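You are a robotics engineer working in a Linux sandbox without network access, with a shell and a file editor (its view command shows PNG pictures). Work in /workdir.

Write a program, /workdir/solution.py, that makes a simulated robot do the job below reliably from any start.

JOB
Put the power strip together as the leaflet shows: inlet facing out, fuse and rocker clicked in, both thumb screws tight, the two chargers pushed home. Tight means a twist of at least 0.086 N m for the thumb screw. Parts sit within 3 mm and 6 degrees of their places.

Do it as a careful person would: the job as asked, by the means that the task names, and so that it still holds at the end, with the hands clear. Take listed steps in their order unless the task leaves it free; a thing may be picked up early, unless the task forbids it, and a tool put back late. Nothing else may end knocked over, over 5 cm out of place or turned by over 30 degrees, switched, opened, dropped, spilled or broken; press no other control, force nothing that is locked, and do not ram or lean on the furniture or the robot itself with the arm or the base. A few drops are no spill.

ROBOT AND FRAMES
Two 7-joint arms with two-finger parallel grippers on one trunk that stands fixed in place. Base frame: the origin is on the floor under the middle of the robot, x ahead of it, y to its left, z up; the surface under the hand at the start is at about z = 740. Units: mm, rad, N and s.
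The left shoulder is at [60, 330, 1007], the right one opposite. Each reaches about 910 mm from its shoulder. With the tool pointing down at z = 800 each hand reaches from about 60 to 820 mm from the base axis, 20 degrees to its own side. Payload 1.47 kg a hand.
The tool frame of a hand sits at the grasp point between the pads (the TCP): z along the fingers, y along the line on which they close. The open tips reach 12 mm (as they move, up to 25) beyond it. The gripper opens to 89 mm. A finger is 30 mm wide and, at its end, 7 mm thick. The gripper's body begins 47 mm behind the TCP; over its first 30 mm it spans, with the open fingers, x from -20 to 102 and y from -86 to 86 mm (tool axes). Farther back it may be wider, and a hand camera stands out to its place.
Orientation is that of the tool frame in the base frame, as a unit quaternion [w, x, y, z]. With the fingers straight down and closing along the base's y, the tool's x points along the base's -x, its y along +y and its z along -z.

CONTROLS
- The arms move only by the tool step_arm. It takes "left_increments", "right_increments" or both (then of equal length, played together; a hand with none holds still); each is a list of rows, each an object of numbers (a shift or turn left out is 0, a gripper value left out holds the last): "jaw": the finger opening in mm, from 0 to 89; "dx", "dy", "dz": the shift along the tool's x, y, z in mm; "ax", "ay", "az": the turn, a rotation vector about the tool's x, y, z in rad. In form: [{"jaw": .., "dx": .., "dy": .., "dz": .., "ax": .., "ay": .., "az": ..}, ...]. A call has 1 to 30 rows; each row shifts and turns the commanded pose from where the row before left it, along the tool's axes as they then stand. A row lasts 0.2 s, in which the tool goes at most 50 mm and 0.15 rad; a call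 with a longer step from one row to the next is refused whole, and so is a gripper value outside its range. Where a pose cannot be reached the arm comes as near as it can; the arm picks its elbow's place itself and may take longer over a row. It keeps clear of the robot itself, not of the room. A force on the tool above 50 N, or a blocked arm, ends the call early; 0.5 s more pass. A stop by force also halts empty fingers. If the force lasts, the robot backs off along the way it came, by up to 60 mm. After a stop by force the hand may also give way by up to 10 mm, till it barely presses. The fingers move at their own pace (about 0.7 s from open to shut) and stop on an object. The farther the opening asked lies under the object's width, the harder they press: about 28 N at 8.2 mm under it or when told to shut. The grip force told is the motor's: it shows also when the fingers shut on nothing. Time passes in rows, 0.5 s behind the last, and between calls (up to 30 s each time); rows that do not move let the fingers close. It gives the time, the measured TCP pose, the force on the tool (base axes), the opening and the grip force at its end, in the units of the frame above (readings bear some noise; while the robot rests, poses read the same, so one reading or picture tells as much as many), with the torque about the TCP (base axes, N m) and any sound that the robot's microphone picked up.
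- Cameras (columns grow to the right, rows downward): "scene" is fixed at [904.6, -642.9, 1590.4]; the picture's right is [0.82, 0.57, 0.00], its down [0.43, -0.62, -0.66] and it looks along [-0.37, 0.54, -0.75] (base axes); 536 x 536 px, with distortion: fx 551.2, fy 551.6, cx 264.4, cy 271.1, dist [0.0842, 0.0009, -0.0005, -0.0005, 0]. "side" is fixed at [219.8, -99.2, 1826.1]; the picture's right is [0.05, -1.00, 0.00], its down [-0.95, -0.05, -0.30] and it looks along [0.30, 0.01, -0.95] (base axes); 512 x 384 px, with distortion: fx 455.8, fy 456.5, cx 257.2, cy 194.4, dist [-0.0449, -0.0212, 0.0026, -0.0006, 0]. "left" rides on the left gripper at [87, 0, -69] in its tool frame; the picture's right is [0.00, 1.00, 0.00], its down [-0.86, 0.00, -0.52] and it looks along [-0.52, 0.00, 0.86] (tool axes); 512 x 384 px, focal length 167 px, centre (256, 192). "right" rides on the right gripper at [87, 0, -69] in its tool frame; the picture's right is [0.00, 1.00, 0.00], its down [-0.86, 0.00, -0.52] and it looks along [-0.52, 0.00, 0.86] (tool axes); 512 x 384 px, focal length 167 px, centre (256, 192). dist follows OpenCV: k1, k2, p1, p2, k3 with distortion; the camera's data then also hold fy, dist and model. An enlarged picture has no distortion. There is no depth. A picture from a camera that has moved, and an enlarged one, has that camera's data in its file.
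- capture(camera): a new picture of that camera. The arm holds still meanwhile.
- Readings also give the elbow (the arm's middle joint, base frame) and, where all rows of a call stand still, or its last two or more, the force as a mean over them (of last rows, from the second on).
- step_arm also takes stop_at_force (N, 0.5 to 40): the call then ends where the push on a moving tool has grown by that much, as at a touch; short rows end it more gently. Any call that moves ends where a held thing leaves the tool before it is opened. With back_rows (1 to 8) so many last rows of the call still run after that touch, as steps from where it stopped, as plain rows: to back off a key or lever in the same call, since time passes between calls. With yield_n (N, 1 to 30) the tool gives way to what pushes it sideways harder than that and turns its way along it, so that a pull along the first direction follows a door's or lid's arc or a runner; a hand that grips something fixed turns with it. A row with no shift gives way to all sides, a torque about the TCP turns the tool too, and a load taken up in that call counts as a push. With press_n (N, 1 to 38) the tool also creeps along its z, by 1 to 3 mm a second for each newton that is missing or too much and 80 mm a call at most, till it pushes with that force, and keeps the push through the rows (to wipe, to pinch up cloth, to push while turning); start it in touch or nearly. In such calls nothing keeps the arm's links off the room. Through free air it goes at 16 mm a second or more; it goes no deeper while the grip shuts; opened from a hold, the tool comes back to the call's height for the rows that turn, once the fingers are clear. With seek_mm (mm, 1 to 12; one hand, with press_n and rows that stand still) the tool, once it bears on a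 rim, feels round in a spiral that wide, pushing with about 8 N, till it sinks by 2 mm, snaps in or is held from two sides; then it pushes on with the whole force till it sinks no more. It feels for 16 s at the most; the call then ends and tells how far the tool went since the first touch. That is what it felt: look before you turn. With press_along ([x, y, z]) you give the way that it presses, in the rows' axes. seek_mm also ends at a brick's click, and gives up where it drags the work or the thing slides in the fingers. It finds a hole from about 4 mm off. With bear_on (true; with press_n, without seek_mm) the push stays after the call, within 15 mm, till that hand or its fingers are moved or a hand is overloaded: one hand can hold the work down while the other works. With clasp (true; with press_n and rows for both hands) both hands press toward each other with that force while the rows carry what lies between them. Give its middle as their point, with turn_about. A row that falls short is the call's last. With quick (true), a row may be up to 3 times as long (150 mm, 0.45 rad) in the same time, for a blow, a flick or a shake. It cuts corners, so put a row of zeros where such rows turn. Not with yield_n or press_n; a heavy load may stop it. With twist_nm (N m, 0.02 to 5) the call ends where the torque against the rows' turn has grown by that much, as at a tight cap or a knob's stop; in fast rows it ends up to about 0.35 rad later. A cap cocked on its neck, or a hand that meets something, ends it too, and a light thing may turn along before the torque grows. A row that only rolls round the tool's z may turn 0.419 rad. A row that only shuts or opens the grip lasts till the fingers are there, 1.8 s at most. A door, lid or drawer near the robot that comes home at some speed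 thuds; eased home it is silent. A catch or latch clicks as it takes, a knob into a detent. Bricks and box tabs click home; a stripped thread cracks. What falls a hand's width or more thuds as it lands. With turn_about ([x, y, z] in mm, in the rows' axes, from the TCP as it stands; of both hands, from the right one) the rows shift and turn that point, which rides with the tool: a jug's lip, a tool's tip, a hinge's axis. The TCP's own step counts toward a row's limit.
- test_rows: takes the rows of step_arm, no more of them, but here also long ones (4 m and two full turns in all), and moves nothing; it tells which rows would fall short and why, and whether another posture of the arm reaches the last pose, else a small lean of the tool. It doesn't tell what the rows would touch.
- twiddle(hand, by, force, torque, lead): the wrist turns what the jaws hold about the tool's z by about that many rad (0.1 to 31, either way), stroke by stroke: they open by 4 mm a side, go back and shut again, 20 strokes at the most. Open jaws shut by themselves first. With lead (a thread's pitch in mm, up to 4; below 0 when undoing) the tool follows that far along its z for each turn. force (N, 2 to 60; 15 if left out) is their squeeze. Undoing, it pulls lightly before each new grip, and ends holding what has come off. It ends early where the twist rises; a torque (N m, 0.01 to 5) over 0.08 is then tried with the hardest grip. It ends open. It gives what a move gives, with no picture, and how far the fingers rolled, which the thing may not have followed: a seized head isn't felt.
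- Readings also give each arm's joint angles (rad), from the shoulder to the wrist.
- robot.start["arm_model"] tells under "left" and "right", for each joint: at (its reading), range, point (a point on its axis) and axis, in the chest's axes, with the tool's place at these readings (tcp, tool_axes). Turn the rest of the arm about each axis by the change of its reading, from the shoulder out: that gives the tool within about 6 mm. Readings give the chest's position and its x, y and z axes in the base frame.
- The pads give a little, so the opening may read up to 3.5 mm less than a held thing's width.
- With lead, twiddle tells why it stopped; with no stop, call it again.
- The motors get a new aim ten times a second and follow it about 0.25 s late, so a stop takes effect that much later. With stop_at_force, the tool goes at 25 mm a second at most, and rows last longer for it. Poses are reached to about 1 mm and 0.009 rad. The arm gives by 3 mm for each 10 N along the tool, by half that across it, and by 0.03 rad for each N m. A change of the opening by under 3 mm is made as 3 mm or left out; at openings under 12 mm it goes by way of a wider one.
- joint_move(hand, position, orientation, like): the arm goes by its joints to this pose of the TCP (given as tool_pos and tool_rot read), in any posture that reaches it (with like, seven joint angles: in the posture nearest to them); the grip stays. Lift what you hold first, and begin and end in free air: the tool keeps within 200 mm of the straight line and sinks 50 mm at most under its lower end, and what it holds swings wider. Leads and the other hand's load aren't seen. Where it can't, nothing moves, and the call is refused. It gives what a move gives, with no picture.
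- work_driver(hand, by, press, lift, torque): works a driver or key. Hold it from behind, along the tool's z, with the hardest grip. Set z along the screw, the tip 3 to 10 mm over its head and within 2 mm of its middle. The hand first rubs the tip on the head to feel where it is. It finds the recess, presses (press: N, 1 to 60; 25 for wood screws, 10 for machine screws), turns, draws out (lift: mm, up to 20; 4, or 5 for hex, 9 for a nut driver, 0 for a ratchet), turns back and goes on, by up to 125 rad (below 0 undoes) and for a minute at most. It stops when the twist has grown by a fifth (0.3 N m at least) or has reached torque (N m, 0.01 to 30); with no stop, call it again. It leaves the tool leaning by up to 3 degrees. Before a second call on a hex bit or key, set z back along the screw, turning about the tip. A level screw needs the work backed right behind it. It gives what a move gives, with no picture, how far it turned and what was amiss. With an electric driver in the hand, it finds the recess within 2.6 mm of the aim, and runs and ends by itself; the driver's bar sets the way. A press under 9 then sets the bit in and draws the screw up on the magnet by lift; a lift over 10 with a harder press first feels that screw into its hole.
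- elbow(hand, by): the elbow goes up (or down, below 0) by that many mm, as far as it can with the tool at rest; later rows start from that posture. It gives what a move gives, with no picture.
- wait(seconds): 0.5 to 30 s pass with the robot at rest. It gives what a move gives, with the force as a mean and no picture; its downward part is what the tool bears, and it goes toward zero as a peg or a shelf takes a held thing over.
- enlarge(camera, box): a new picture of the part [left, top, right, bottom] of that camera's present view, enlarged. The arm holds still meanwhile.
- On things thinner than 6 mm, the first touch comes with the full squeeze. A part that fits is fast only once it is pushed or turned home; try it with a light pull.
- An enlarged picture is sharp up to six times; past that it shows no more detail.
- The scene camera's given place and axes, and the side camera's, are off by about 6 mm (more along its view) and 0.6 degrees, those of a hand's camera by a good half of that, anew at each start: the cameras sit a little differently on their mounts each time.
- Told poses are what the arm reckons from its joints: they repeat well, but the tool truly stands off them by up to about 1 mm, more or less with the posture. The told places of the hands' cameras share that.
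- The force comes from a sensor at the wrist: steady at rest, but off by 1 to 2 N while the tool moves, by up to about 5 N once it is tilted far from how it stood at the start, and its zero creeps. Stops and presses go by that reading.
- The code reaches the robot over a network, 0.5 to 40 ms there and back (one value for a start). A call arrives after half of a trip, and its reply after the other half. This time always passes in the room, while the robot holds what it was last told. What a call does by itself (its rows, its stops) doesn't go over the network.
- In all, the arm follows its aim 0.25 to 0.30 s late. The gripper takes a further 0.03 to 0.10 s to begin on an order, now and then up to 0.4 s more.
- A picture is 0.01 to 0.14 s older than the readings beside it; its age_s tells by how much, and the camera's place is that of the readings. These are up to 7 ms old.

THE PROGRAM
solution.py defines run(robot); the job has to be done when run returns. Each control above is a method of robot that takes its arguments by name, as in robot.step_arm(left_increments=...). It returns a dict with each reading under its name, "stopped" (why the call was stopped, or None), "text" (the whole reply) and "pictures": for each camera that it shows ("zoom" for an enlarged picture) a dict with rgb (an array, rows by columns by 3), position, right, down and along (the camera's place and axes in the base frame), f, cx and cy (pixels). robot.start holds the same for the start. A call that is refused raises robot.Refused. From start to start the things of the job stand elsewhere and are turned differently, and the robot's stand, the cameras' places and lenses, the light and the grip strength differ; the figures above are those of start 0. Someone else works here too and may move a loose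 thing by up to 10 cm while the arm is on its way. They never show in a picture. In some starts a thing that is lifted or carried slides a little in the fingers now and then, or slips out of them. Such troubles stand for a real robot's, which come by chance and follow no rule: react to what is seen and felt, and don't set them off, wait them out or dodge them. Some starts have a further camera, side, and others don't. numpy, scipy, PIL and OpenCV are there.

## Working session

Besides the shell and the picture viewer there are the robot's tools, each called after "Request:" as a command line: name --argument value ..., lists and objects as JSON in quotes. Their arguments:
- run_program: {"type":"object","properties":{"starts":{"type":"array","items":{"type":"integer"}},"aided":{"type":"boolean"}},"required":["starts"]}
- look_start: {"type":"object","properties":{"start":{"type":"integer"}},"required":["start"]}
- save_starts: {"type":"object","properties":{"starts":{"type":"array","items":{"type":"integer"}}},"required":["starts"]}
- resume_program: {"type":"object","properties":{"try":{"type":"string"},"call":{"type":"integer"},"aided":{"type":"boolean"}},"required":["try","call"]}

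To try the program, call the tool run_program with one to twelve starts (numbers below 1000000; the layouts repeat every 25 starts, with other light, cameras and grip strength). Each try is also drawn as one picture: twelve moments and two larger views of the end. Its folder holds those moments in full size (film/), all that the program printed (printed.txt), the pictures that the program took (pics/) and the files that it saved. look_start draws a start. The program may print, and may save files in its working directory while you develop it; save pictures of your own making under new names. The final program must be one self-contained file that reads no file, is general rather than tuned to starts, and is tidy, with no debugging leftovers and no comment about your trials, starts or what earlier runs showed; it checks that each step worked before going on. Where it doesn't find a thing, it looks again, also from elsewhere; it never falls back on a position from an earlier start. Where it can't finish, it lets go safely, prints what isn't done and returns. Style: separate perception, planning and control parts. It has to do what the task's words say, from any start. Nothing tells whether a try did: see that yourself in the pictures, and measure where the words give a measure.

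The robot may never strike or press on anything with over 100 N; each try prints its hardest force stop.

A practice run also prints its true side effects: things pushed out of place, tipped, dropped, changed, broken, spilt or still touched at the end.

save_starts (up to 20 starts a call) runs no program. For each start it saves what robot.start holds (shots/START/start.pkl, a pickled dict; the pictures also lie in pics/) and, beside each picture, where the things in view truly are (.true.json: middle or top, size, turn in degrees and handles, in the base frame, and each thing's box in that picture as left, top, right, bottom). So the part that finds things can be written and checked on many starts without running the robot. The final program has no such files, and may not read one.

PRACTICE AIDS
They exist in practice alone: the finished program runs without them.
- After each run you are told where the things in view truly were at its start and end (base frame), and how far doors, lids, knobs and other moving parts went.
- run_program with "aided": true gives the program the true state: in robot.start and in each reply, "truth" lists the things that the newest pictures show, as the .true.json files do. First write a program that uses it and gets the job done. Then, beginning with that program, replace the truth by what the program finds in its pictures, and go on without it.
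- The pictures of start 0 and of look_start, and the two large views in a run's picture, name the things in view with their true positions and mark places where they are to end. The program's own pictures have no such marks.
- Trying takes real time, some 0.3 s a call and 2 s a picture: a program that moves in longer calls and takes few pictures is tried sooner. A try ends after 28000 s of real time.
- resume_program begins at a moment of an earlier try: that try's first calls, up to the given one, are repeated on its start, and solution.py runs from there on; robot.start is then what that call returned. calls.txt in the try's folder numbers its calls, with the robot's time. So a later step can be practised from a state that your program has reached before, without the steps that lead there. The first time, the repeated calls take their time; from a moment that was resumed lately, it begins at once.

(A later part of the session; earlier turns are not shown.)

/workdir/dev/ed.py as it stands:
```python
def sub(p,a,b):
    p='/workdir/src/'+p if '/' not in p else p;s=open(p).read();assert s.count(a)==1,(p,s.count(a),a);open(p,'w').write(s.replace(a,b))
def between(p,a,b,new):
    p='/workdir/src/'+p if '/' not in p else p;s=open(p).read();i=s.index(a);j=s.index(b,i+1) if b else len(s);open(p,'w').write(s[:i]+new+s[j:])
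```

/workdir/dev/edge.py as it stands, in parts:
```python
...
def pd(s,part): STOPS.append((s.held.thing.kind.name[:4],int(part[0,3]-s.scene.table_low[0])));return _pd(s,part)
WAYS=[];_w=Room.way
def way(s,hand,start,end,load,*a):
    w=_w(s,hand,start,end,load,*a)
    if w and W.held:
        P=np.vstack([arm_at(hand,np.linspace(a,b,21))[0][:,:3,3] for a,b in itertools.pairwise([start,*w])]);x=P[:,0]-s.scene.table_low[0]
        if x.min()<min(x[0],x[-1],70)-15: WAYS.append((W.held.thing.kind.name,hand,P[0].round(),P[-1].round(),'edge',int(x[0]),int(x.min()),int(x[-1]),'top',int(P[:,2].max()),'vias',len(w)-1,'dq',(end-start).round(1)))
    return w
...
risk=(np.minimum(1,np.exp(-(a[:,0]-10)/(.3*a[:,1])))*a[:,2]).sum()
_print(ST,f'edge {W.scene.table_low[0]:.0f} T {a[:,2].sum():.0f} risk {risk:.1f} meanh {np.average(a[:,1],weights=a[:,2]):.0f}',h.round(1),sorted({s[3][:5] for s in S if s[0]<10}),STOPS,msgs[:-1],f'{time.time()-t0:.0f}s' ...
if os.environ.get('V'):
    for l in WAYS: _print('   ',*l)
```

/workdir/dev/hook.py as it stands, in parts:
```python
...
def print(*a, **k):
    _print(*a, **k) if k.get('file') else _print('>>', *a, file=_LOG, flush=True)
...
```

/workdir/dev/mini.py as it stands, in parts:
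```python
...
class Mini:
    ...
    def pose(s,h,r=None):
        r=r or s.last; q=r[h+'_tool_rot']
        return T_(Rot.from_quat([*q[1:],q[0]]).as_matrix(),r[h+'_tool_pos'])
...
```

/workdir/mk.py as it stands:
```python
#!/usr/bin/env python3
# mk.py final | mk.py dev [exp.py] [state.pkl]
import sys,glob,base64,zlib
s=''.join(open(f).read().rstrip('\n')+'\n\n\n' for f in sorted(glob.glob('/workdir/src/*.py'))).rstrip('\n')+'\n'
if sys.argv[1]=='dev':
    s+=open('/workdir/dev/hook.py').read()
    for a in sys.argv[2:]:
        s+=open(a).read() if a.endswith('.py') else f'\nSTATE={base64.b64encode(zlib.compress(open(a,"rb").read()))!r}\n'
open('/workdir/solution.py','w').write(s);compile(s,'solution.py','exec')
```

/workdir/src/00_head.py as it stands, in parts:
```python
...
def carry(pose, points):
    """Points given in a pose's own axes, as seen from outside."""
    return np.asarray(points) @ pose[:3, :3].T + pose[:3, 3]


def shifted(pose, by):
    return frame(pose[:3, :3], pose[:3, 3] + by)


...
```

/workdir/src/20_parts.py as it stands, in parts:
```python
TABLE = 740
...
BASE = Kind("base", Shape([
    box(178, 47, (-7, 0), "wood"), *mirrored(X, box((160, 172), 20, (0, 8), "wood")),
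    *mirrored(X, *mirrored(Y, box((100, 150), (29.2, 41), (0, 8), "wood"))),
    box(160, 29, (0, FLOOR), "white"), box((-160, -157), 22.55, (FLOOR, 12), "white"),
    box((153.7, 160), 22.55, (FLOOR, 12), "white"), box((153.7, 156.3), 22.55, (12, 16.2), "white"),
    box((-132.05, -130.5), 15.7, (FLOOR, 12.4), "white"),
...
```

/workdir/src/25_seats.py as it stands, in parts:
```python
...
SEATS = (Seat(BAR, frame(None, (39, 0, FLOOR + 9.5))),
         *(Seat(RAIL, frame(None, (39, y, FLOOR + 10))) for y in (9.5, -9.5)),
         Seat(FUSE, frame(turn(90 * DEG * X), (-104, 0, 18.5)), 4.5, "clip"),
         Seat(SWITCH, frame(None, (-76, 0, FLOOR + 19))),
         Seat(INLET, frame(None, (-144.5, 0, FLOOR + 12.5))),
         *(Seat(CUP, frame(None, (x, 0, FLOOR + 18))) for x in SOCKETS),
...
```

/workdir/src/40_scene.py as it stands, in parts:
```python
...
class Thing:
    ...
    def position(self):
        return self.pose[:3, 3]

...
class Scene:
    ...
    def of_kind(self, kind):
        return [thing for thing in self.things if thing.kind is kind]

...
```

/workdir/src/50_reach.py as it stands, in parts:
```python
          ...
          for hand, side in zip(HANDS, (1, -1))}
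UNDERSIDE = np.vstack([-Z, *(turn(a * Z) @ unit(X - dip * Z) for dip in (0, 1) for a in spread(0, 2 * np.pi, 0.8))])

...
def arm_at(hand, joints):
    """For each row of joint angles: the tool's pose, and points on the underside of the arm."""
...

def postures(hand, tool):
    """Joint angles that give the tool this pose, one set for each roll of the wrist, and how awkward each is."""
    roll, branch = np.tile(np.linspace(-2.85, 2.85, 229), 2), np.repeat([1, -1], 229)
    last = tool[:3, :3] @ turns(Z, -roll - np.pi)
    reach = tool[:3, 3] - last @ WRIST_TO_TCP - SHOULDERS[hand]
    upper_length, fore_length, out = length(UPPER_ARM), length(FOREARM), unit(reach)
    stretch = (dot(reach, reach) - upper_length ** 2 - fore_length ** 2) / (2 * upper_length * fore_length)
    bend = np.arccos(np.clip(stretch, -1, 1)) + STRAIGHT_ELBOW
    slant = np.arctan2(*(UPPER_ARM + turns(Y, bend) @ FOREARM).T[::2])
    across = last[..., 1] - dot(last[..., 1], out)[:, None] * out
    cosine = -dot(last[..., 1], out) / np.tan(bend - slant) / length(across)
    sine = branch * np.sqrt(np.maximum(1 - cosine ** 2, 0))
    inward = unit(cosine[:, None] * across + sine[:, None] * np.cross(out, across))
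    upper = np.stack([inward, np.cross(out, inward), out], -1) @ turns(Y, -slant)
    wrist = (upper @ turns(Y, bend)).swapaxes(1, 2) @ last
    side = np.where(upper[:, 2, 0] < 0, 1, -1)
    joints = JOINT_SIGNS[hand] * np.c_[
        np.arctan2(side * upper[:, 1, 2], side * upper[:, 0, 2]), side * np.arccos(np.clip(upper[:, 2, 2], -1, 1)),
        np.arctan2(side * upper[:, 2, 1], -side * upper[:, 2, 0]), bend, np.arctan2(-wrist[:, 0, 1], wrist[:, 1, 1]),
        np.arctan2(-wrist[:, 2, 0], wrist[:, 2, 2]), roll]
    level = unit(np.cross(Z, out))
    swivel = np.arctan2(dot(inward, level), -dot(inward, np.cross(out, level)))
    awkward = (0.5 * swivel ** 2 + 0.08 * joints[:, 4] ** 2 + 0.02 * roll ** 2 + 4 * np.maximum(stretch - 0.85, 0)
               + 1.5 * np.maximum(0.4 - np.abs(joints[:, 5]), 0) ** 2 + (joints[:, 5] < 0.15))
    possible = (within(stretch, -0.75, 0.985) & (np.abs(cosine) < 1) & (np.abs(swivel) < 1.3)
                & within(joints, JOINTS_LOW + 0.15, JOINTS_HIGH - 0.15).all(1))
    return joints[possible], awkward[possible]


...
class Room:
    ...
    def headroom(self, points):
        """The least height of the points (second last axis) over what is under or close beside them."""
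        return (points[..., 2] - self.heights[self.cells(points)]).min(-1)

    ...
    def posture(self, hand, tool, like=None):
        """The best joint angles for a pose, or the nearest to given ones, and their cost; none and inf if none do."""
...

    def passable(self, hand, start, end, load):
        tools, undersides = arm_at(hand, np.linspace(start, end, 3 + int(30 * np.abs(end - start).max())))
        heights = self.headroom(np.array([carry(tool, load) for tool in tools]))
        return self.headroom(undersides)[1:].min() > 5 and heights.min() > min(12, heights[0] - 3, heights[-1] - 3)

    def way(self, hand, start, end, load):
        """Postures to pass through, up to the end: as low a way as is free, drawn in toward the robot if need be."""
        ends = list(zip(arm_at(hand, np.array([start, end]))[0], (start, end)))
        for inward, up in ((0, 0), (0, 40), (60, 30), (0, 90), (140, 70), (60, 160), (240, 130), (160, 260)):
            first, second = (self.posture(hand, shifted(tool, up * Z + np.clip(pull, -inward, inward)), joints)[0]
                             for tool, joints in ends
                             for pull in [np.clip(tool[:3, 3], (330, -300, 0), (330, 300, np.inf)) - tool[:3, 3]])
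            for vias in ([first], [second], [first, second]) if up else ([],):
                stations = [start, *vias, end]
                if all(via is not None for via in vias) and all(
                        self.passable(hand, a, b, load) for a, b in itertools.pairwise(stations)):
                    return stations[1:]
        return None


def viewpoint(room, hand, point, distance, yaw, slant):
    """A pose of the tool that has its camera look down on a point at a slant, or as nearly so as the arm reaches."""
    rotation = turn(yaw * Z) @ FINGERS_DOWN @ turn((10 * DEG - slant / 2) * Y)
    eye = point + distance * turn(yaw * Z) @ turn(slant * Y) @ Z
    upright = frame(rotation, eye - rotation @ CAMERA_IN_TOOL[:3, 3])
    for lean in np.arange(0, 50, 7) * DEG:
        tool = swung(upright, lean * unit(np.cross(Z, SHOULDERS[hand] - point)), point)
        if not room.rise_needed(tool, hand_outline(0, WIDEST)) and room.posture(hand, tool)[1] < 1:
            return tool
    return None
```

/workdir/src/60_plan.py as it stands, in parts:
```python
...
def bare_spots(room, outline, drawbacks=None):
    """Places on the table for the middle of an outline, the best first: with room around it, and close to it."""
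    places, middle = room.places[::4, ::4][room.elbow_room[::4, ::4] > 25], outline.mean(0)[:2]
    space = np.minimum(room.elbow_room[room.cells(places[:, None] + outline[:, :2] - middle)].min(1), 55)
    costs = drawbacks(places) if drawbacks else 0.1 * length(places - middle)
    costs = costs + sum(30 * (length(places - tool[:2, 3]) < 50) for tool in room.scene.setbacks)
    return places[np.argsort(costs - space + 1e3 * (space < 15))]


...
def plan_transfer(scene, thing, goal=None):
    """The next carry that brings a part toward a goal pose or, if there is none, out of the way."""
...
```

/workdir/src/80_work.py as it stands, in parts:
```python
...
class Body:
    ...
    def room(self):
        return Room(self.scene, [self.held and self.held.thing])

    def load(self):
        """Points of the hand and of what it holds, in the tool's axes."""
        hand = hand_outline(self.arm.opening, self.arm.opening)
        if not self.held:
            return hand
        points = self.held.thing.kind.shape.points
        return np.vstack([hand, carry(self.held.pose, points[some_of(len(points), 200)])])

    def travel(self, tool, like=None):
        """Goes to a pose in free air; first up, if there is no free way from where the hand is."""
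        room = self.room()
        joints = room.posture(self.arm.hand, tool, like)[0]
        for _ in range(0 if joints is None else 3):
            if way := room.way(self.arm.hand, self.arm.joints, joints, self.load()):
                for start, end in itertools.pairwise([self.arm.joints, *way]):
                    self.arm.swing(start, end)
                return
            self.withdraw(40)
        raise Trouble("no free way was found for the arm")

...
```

```bash
cd /workdir && python3 - <<'E'
exec(open('/workdir/dev/ed.py').read())
s=open('src/50_reach.py').read()
a=s[s.index("    def passable(self"):s.index("def viewpoint(")]
b='''    def passable(self, hand, start, end, load):
        tools, undersides = arm_at(hand, sweep(start, end))
        heights = self.headroom(np.array([carry(tool, load) for tool in tools]))
        return self.headroom(undersides)[1:].min() > 5 and heights.min() > min(12, heights[0] - 3, heights[-1] - 3)

    def exposure(self, hand, stations):
        """A cost for carrying a part far, high, and so near the table's edge that it could fall off."""
        places = arm_at(hand, np.vstack([sweep(*pair) for pair in itertools.pairwise(stations)]))[0][:, :3, 3]
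        inside, height = np.maximum(places[:, 0] - self.scene.table_low[0] - 10, 0), np.abs(places[:, 2] - TABLE)
        return (np.exp(-inside / (0.3 * height + 1)) + height / 1000).sum() + len(stations)

    def ways(self, hand, start, end):
        """Chains of postures between two: direct, then ever higher and drawn toward the robot or onto the table."""
        yield [start, end]
        ends = list(zip(arm_at(hand, np.array([start, end]))[0], (start, end)))
        for ahead, (most, up) in itertools.product((330, self.scene.table_low[0] + 1.5 * EDGE_MARGIN), DETOURS):
            first, second = (self.posture(hand, shifted(tool, up * Z + np.clip(pull, -most, most)), joints)[0]
                             for tool, joints in ends
                             for pull in [np.clip(tool[:3, 3], (ahead, -300, 0), (ahead, 300, np.inf)) - tool[:3, 3]])
            for vias in ([first], [second], [first, second]):
                if all(via is not None for via in vias):
                    yield [start, *vias, end]

    def way(self, hand, start, end, load, laden):
        """The first free chain of postures or, for a laden hand, the safest; None if there is none."""
        ways = self.ways(hand, start, end)
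        for stations in sorted(ways, key=lambda stations: self.exposure(hand, stations)) if laden else ways:
            if all(self.passable(hand, *pair, load) for pair in itertools.pairwise(stations)):
                return stations
        return None


'''
sub('50_reach.py',a,b)
sub('50_reach.py','''def postures(hand, tool):''','''def sweep(start, end):
    """Joint angles in small steps from one posture to another."""
    return np.linspace(start, end, 3 + int(30 * np.abs(end - start).max()))


def postures(hand, tool):''')
sub('50_reach.py','''UNDERSIDE = ''','''DETOURS = (0, 40), (60, 30), (0, 90), (140, 70), (60, 160), (240, 130), (160, 260)      # aside and up
EDGE_MARGIN = 120                   # parts are best kept so far from the table's near edge
UNDERSIDE = ''')
sub('80_work.py','''            if way := room.way(self.arm.hand, self.arm.joints, joints, self.load()):
                for start, end in itertools.pairwise([self.arm.joints, *way]):''','''            if way := room.way(self.arm.hand, self.arm.joints, joints, self.load(), laden=bool(self.held)):
                for start, end in itertools.pairwise(way):''')
s=open('dev/edge.py').read()
s=s.replace("def way(s,hand,start,end,load,*a):\n    w=_w(s,hand,start,end,load,*a)","def way(s,hand,start,end,load,**a):\n    w=_w(s,hand,start,end,load,**a)").replace("[start,*w]","w").replace("len(w)-1","len(w)-2").replace("70)-15:","70)-15 or P[:,2].max()>940:")
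open('dev/edge.py','w').write(s)
E
export OMP_NUM_THREADS=1; echo 9000 9002 9004 9011 9016 9018 9021 9022 9023 9024 1120 916 | V=1 timeout 570 xargs -P2 -n1 python3 dev/edge.py | cut -c1-175
```

```text
9002 edge 430 T 104 risk 0.4 meanh 86 [ 0.   0.   0.8  2.9  3.5 97.1] [] [('cove', 50)] [] 49s
    green charger left [456. 172. 802.] [635.  19. 877.] edge 26 26 204 top 946 vias 1 dq [ 0.8  0.5 -0.8 -0.9  3.7  0.7 -1.5]
    yellow charger left [481. 309. 798.] [635. -75. 882.] edge 51 51 204 top 952 vias 2 dq [ 0.9  0.2 -0.1 -0.6  0.1 -0.4  4. ]
9000 edge 380 T 94 risk 1.0 meanh 88 [ 0.   0.   1.9  5.6  9.4 77.4] [] [('gree', 77)] [] 58s
    green charger left [ 435. -166.  799.] [584. -34. 873.] edge 54 54 204 top 942 vias 2 dq [-0.6 -0.   0.1 -0.2  3.2  0.2 -1.2]
9004 edge 423 T 85 risk 0.9 meanh 85 [ 0.   0.1  1.   4.8  8.  71. ] [] [('thum', 60)] [] 53s
    yellow charger right [529.  23. 800.] [ 635. -208.  870.] edge 106 106 212 top 1000 vias 1 dq [-1.  -0.2  0.2  0.6  1.3 -0.1 -2.1]
9011 edge 383 T 92 risk 0.8 meanh 87 [ 0.   0.   0.4  8.5  5.8 77.4] [] [('thum', 76)] [] 50s
    thumb screw right [550.  65. 815.] [460. -67. 796.] edge 167 71 76 top 945 vias 1 dq [-1.2 -0.1  0.8  0.5  2.1  0.3 -1. ]
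    thumb screw right [460. -27. 798.] [ 587. -294.  846.] edge 77 77 204 top 1006 vias 1 dq [-1.1  0.6  0.1 -0.5  1.2  1.  -1.6]
    yellow charger left [395. 124. 798.] [ 587. -176.  882.] edge 12 12 204 top 952 vias 2 dq [ 0.5  0.7 -0.6 -1.3  3.1 -0.1 -1.3]
9016 edge 383 T 92 risk 3.1 meanh 94 [ 0.3  1.5  2.3  5.2  5.9 76.7] ['earth'] [('eart', 54), ('thum', 80)] [] 55s
    earth bar left [713. 327. 802.] [454. 216. 807.] edge 330 11 71 top 966 vias 2 dq [-0.   0.2  0.3 -0.1  0.   1.1 -2.8]
    thumb screw right [449.  66. 798.] [ 585. -194.  846.] edge 66 66 202 top 957 vias 1 dq [-1.1  0.4  0.1 -0.1  1.3  0.8 -0.8]
    green charger left [546. 425. 799.] [585.  16. 873.] edge 163 126 202 top 942 vias 2 dq [-0.4 -0.   0.6 -0.2  1.9 -0.3 -1.2]
    yellow charger left [414. 407. 798.] [585. -75. 882.] edge 31 31 202 top 952 vias 1 dq [ 0.3  0.5  0.8 -1.1 -0.8 -0.2  4.1]
9018 edge 381 T 91 risk 0.5 meanh 86 [ 0.   0.   0.9  4.   5.  80.6] [] [('sock', 80), ('thum', 82)] [] 60s
    thumb screw right [448.  26. 798.] [ 585. -243.  846.] edge 67 67 204 top 957 vias 1 dq [-1.   0.4 -0.1 -0.3  1.4  1.  -0.8]
    yellow charger left [434. 225. 812.] [ 585. -124.  882.] edge 52 52 204 top 952 vias 1 dq [-0.4  0.7  1.  -1.2 -1.2  0.   4.2]
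9021 edge 428 T 94 risk 0.5 meanh 87 [ 0.   0.   0.   7.1  7.9 79.1] [] [('gree', 71)] [] 49s
    thumb screw right [488. 163. 798.] [616. 102. 846.] edge 59 59 187 top 976 vias 1 dq [ 0.4  0.2 -0.4  0.1 -1.6  0.2  3.9]
    yellow charger left [521. 428. 817.] [634. -72. 877.] edge 92 92 205 top 946 vias 1 dq [ 0.6  0.1  0.3 -0.   0.9 -0.7 -2.5]
9022 edge 334 T 101 risk 0.9 meanh 83 [ 0.   0.9  1.6  5.3  6.4 87.1] ['thumb'] [('thum', 209)] [] 60s
9023 edge 382 T 85 risk 0.5 meanh 89 [ 0.   0.1  0.8  3.2  5.1 75.5] [] [] [] 51s
    green charger left [380. 125. 799.] [ 585. -136.  873.] edge -2 -2 202 top 1003 vias 2 dq [-1.7  0.4  1.4 -1.1  2.3  0.  -1.2]
    yellow charger right [439. 283. 799.] [ 584. -259.  873.] edge 56 56 201 top 963 vias 1 dq [-1.2 -0.4  0.   0.3  3.   0.8 -1.3]
9024 edge 382 T 92 risk 0.4 meanh 84 [ 0.   0.   0.7  2.8  5.8 82.8] [] [('gree', 136)] [] 58s
    yellow charger left [402. 127. 798.] [ 585. -126.  882.] edge 19 19 203 top 952 vias 1 dq [ 0.6  0.6 -0.7 -1.2  3.3 -0.  -1.4]
1120 edge 385 T 90 risk 5.5 meanh 101 [ 2.8  1.1  2.4  4.   6.2 73.4] ['thumb'] [] [] 49s
    thumb screw right [ 402. -192.  798.] [567. -43. 846.] edge 17 -53 182 top 1005 vias 2 dq [ 2.  -0.  -1.9 -0.3 -3.5  2.3  1.7]
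    thumb screw right [ 657. -233.  804.] [ 584. -342.  846.] edge 272 171 198 top 963 vias 1 dq [-0.7  0.3  0.1 -0.1  1.1  0.9 -1.7]
    green charger left [632. 168. 810.] [ 569. -149.  881.] edge 247 168 184 top 1010 vias 1 dq [ 0.2  0.1  0.3 -0.4 -3.1  0.2  0.6]
    yellow charger left [431. 204. 798.] [ 584. -224.  882.] edge 46 46 198 top 972 vias 1 dq [ 1.   0.6 -0.2 -1.2 -0.4 -0.3  4.3]
916 edge 383 T 95 risk 3.1 meanh 95 [ 0.4  1.3  2.3  7.   5.7 78.2] ['earth'] [('eart', 54), ('thum', 79)] [] 55s
    earth bar left [713. 328. 802.] [454. 216. 807.] edge 329 10 70 top 966 vias 2 dq [-0.   0.2  0.3 -0.1  0.   1.1 -2.8]
    green charger left [546. 427. 799.] [582.  17. 873.] edge 162 125 198 top 943 vias 2 dq [-0.3 -0.1  0.6 -0.2  2.  -0.2 -1.3]
    yellow charger left [414. 408. 798.] [582. -74. 882.] edge 30 30 198 top 952 vias 2 dq [-0.5  0.4  1.7 -1.1 -0.9 -0.3  4.1]
```

```bash
cd /workdir && python3 - <<'E'
exec(open('/workdir/dev/ed.py').read())
s=open('src/50_reach.py').read()
a=s[s.index("    def ways(self"):s.index("    def way(self")]
b='''    def ways(self, hand, start, end):
        """Chains of postures between two: direct, then ever higher and drawn toward the robot or onto the table."""
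        yield [start, end]
        joints = np.linspace(start, end, 5)
        tools = arm_at(hand, joints)[0]
        line = np.linspace(tools[0, :3, 3], tools[-1, :3, 3], 5)
        for ahead, (most, up) in itertools.product((330, self.scene.table_low[0] + 1.5 * EDGE_MARGIN), DETOURS):
            pull = np.clip(line, (ahead, -300, 0), (ahead, 300, np.inf)) - line
            tools[:, :3, 3] = line + np.clip(pull, -most, most) + up * Z
            vias = [self.posture(hand, tool, like)[0] for tool, like in zip(tools, joints)]
            for picks in ((0,), (4,), (0, 4), (2,), (1, 3), (1, 2, 3)):
                if all(vias[k] is not None for k in picks):
                    yield [start, *(vias[k] for k in picks), end]

'''
sub('50_reach.py',a,b)
s=open('dev/edge.py').read()
s=s.replace("    w=_w(s,hand,start,end,load,**a)","    t=time.process_time();w=_w(s,hand,start,end,load,**a);TT.append((time.process_time()-t)*bool(W.held))").replace("WAYS=[];","WAYS=[];TT=[];").replace("f'{time.time()-t0:.0f}s')\nif","f'{time.time()-t0:.0f}s',f'cpu {sum(TT):.0f} max {max(TT):.1f}')\nif")
open('dev/edge.py','w').write(s)
E
export OMP_NUM_THREADS=1; echo 9000 9002 9004 9011 9016 9018 9021 9022 9023 9024 1120 916 | V=1 timeout 570 xargs -P2 -n1 python3 dev/edge.py | cut -c1-175
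```

```text
9002 edge 430 T 101 risk 0.4 meanh 86 [ 0.   0.   1.   3.4  4.8 91.5] [] [('cove', 50)] [] 52s cpu 2 max 0.1
    green charger left [455. 172. 802.] [634.  19. 877.] edge 25 25 204 top 946 vias 1 dq [ 0.8  0.5 -0.8 -0.9  3.7  0.7 -1.5]
9000 edge 380 T 90 risk 0.5 meanh 85 [ 0.   0.   0.7  5.4  9.4 74.2] [] [('gree', 77)] [] 58s cpu 2 max 0.1
9004 edge 423 T 79 risk 0.5 meanh 80 [ 0.   0.1  1.   6.5  7.  64.6] [] [('thum', 60)] [] 52s cpu 2 max 0.1
9011 edge 383 T 88 risk 0.6 meanh 82 [ 0.   0.   0.6  6.1  9.7 71.5] [] [('thum', 76)] [] 52s cpu 2 max 0.1
    thumb screw right [550.  65. 815.] [459. -67. 796.] edge 167 70 76 top 945 vias 1 dq [-1.2 -0.1  0.7  0.5  2.1  0.3 -1. ]
9016 edge 383 T 84 risk 0.7 meanh 84 [ 0.   0.   1.9  5.3  5.9 70.8] [] [('eart', 54), ('thum', 80)] [] 57s cpu 2 max 0.1
    yellow charger left [414. 407. 798.] [584. -76. 882.] edge 31 31 201 top 972 vias 1 dq [ 0.1  0.5  1.  -1.1 -0.8 -0.2  4.1]
9018 edge 381 T 85 risk 0.3 meanh 82 [ 0.   0.   0.2  3.7  7.3 73.5] [] [('sock', 80), ('thum', 82)] [] 62s cpu 2 max 0.1
9021 edge 428 T 93 risk 0.4 meanh 83 [ 0.   0.   0.   4.8  6.5 81.5] [] [('gree', 71)] [] 49s cpu 2 max 0.1
    yellow charger left [521. 428. 817.] [634. -72. 876.] edge 92 92 205 top 946 vias 1 dq [ 0.6  0.1  0.3 -0.   0.9 -0.7 -2.5]
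9022 edge 334 T 92 risk 0.7 meanh 83 [ 0.   0.3  1.   4.8  6.1 79.3] ['thumb'] [('thum', 209)] [] 57s cpu 2 max 0.1
9023 edge 382 T 79 risk 0.3 meanh 82 [ 0.   0.2  0.9  1.8  5.1 71.3] [] [] [] 48s cpu 2 max 0.1
    yellow charger right [439. 283. 799.] [ 584. -259.  873.] edge 56 56 202 top 963 vias 1 dq [-1.2 -0.4  0.1  0.3  3.   0.7 -1.3]
9024 edge 382 T 89 risk 0.4 meanh 85 [ 0.   0.   0.7  2.8  5.8 79.2] [] [('gree', 136)] ["thumb screw: the thumb screw doesn't come tight"] 59s cpu 2 max 0.2
    yellow charger left [402. 127. 798.] [ 585. -126.  882.] edge 20 20 203 top 951 vias 1 dq [ 0.6  0.6 -0.7 -1.2  3.3 -0.1 -1.4]
1120 edge 385 T 86 risk 1.3 meanh 90 [ 0.   0.   1.5  5.   5.4 74.6] [] [] [] 52s cpu 2 max 0.2
    thumb screw right [ 657. -233.  804.] [ 583. -343.  846.] edge 272 171 198 top 963 vias 1 dq [-0.7  0.3  0.1 -0.1  1.1  0.9 -1.7]
    yellow charger left [432. 204. 798.] [ 583. -224.  882.] edge 47 47 198 top 972 vias 1 dq [ 1.   0.6 -0.2 -1.2 -0.4 -0.3  4.3]
916 edge 383 T 84 risk 0.5 meanh 87 [ 0.   0.   1.   3.5  6.4 72.8] [] [('eart', 54), ('thum', 79)] [] 58s cpu 2 max 0.1
```

```bash
cd /workdir && cat > dev/t_stops.py <<'E'
import sys;_a=sys.argv[1:];__name__='x';exec(open('/workdir/dev/t_plan.py').read())
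for st in map(int,_a):
    sc=load(st);base=sc.of_kind(BASE)[0];out=[];T0=time.time();tot=0
    for seat in SEATS:
        goal=shifted(base.pose@seat.pose,seat.standoff*Z)
        for k in range(5):
            c=[(plan_transfer(sc,t,goal),t) for t in sc.of_kind(seat.kind) if t.loose]
            if not c: break
            p,t=min(c,key=lambda a:a[0].cost if a[0] else 99)
            if not p: out.append(f'NONE {seat.kind.name}');break
            tot+=p.cost*(k==0);t.pose=p.target.part
            if p.final: break
            out.append(f'{seat.kind.name[:4]}:{p.cost:.1f}@{t.position[0]-sc.table_low[0]:.0f},{t.position[1]:.0f}')
        if c: t.pose=base.pose@seat.pose;t.seat=seat
    print(st,f'{sc.table_low[0]:.0f} {tot:.1f}',*out,flush=True)
E
export OMP_NUM_THREADS=1; L="9000 9001 9002 9004 9007 9008 9009 9010 9011 9012 9013 9014 9015 9016 9018 9019 9021 9022 9024 101 840 532"; echo $L | timeout 560 xargs -P2 -n11 python3 dev/t_stops.py | sort > /tmp/s0.txt; cat /tmp/s0.txt
```

```text
101 484 57.5 thum:10.6@59,-42 gree:9.4@74,-59
532 483 64.8 cove:19.2@110,-149 yell:7.0@75,-80
840 483 73.5 sock:4.3@98,-382 cove:18.5@209,-446 thum:9.8@80,-22 thum:10.3@80,-22
9000 380 48.1 gree:8.7@78,-180
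9001 475 57.5 thum:10.5@68,-42 gree:9.3@63,-39
9002 430 44.2 cove:4.7@51,-233
9004 423 48.9 thum:9.5@61,78
9007 460 66.4 cove:19.3@112,-129 yell:7.5@98,-80
9008 334 47.2 yell:5.6@64,-100
9009 473 63.0 cove:18.8@195,-334
9010 334 45.2 gree:5.9@84,-200
9011 383 52.1 thum:17.8@77,-44
9012 427 51.4 thum:11.2@76,-22
9013 425 44.5 thum:10.0@58,38
9014 331 45.1 gree:8.1@87,-40
9015 480 73.7 sock:4.3@81,-362 cove:18.5@212,-446 thum:9.9@63,-2 thum:10.4@63,-2
9016 383 50.7 eart:9.3@55,215 thum:9.1@81,58
9018 381 49.4 sock:3.8@80,-182 thum:10.6@82,18
9019 380 48.1 sock:4.0@141,-462
9021 428 47.2 gree:9.1@71,62
9022 334 47.3 thum:9.0@69,18
9024 382 41.9 gree:5.8@136,440
```

```bash
cd /workdir && python3 - <<'E'
exec(open('/workdir/dev/ed.py').read())
sub('60_plan.py','''    """Places on the table for the middle of an outline, the best first: with room around it, and close to it."""''','''    """Places on the table for the middle of an outline, the best first: roomy, off the edge, and close to it."""''')
sub('60_plan.py','''    return places[np.argsort(costs - space''','''    costs = costs + 0.4 * np.maximum(room.scene.table_low[0] + EDGE_MARGIN - places[:, 0], 0)
    return places[np.argsort(costs - space''')
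E
export OMP_NUM_THREADS=1; L="9000 9001 9002 9004 9007 9008 9009 9010 9011 9012 9013 9014 9015 9016 9018 9019 9021 9022 9024 101 840 532"; echo $L | timeout 560 xargs -P2 -n11 python3 dev/t_stops.py | sort > /tmp/s1.txt; cat /tmp/s1.txt
```

```text
101 484 57.3 thum:10.6@59,-42 gree:9.2@115,399
532 483 64.2 cove:18.7@208,-293 yell:6.9@75,-79
840 483 73.5 sock:4.3@118,-382 cove:18.5@209,-446 thum:9.8@80,-22 thum:10.3@80,-22
9000 380 47.9 gree:8.5@321,-2
9001 475 57.4 thum:10.5@68,-42 gree:9.2@124,399
9002 430 44.5 cove:5.0@198,-454
9004 423 48.9 thum:9.4@121,-62
9007 460 66.4 cove:19.3@112,-129 yell:7.5@98,-80
9008 334 47.1 yell:5.5@85,-78
9009 473 63.0 cove:18.8@195,-334
9010 334 45.0 gree:5.7@85,-79
9011 383 52.0 thum:17.7@94,-18
9012 427 51.4 thum:11.2@76,-22
9013 425 44.5 thum:10.0@98,38
9014 331 45.6 gree:8.5@207,380
9015 480 73.6 sock:4.3@81,-22 cove:18.5@212,-446 thum:9.9@83,-22 thum:10.4@83,-22
9016 383 51.2 eart:9.9@337,466 thum:9.1@81,58
9018 381 49.4 sock:3.8@80,-182 thum:10.6@82,-2
9019 380 48.2 sock:4.2@101,-2
9021 428 47.2 gree:9.1@91,62
9022 334 47.4 thum:9.1@209,-382
9024 382 41.9 gree:5.8@136,440
```

```bash
cd /workdir && ./mk.py dev && export OMP_NUM_THREADS=1; (timeout 500 python3 dev/mock.py 101 0.02 1 & timeout 500 python3 dev/mock.py 9016 0.02 2; wait) 2>&1 | cut -c1-600; cat src/*.py | awk 'length>120' | wc -l
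```

```text
9016 57s 1 [] ['The power strip is assembled.']
101 62s 3 ['0 mm, not on the thumb screw', 'made out between the fingers'] ['The power strip is assembled.']
0
```

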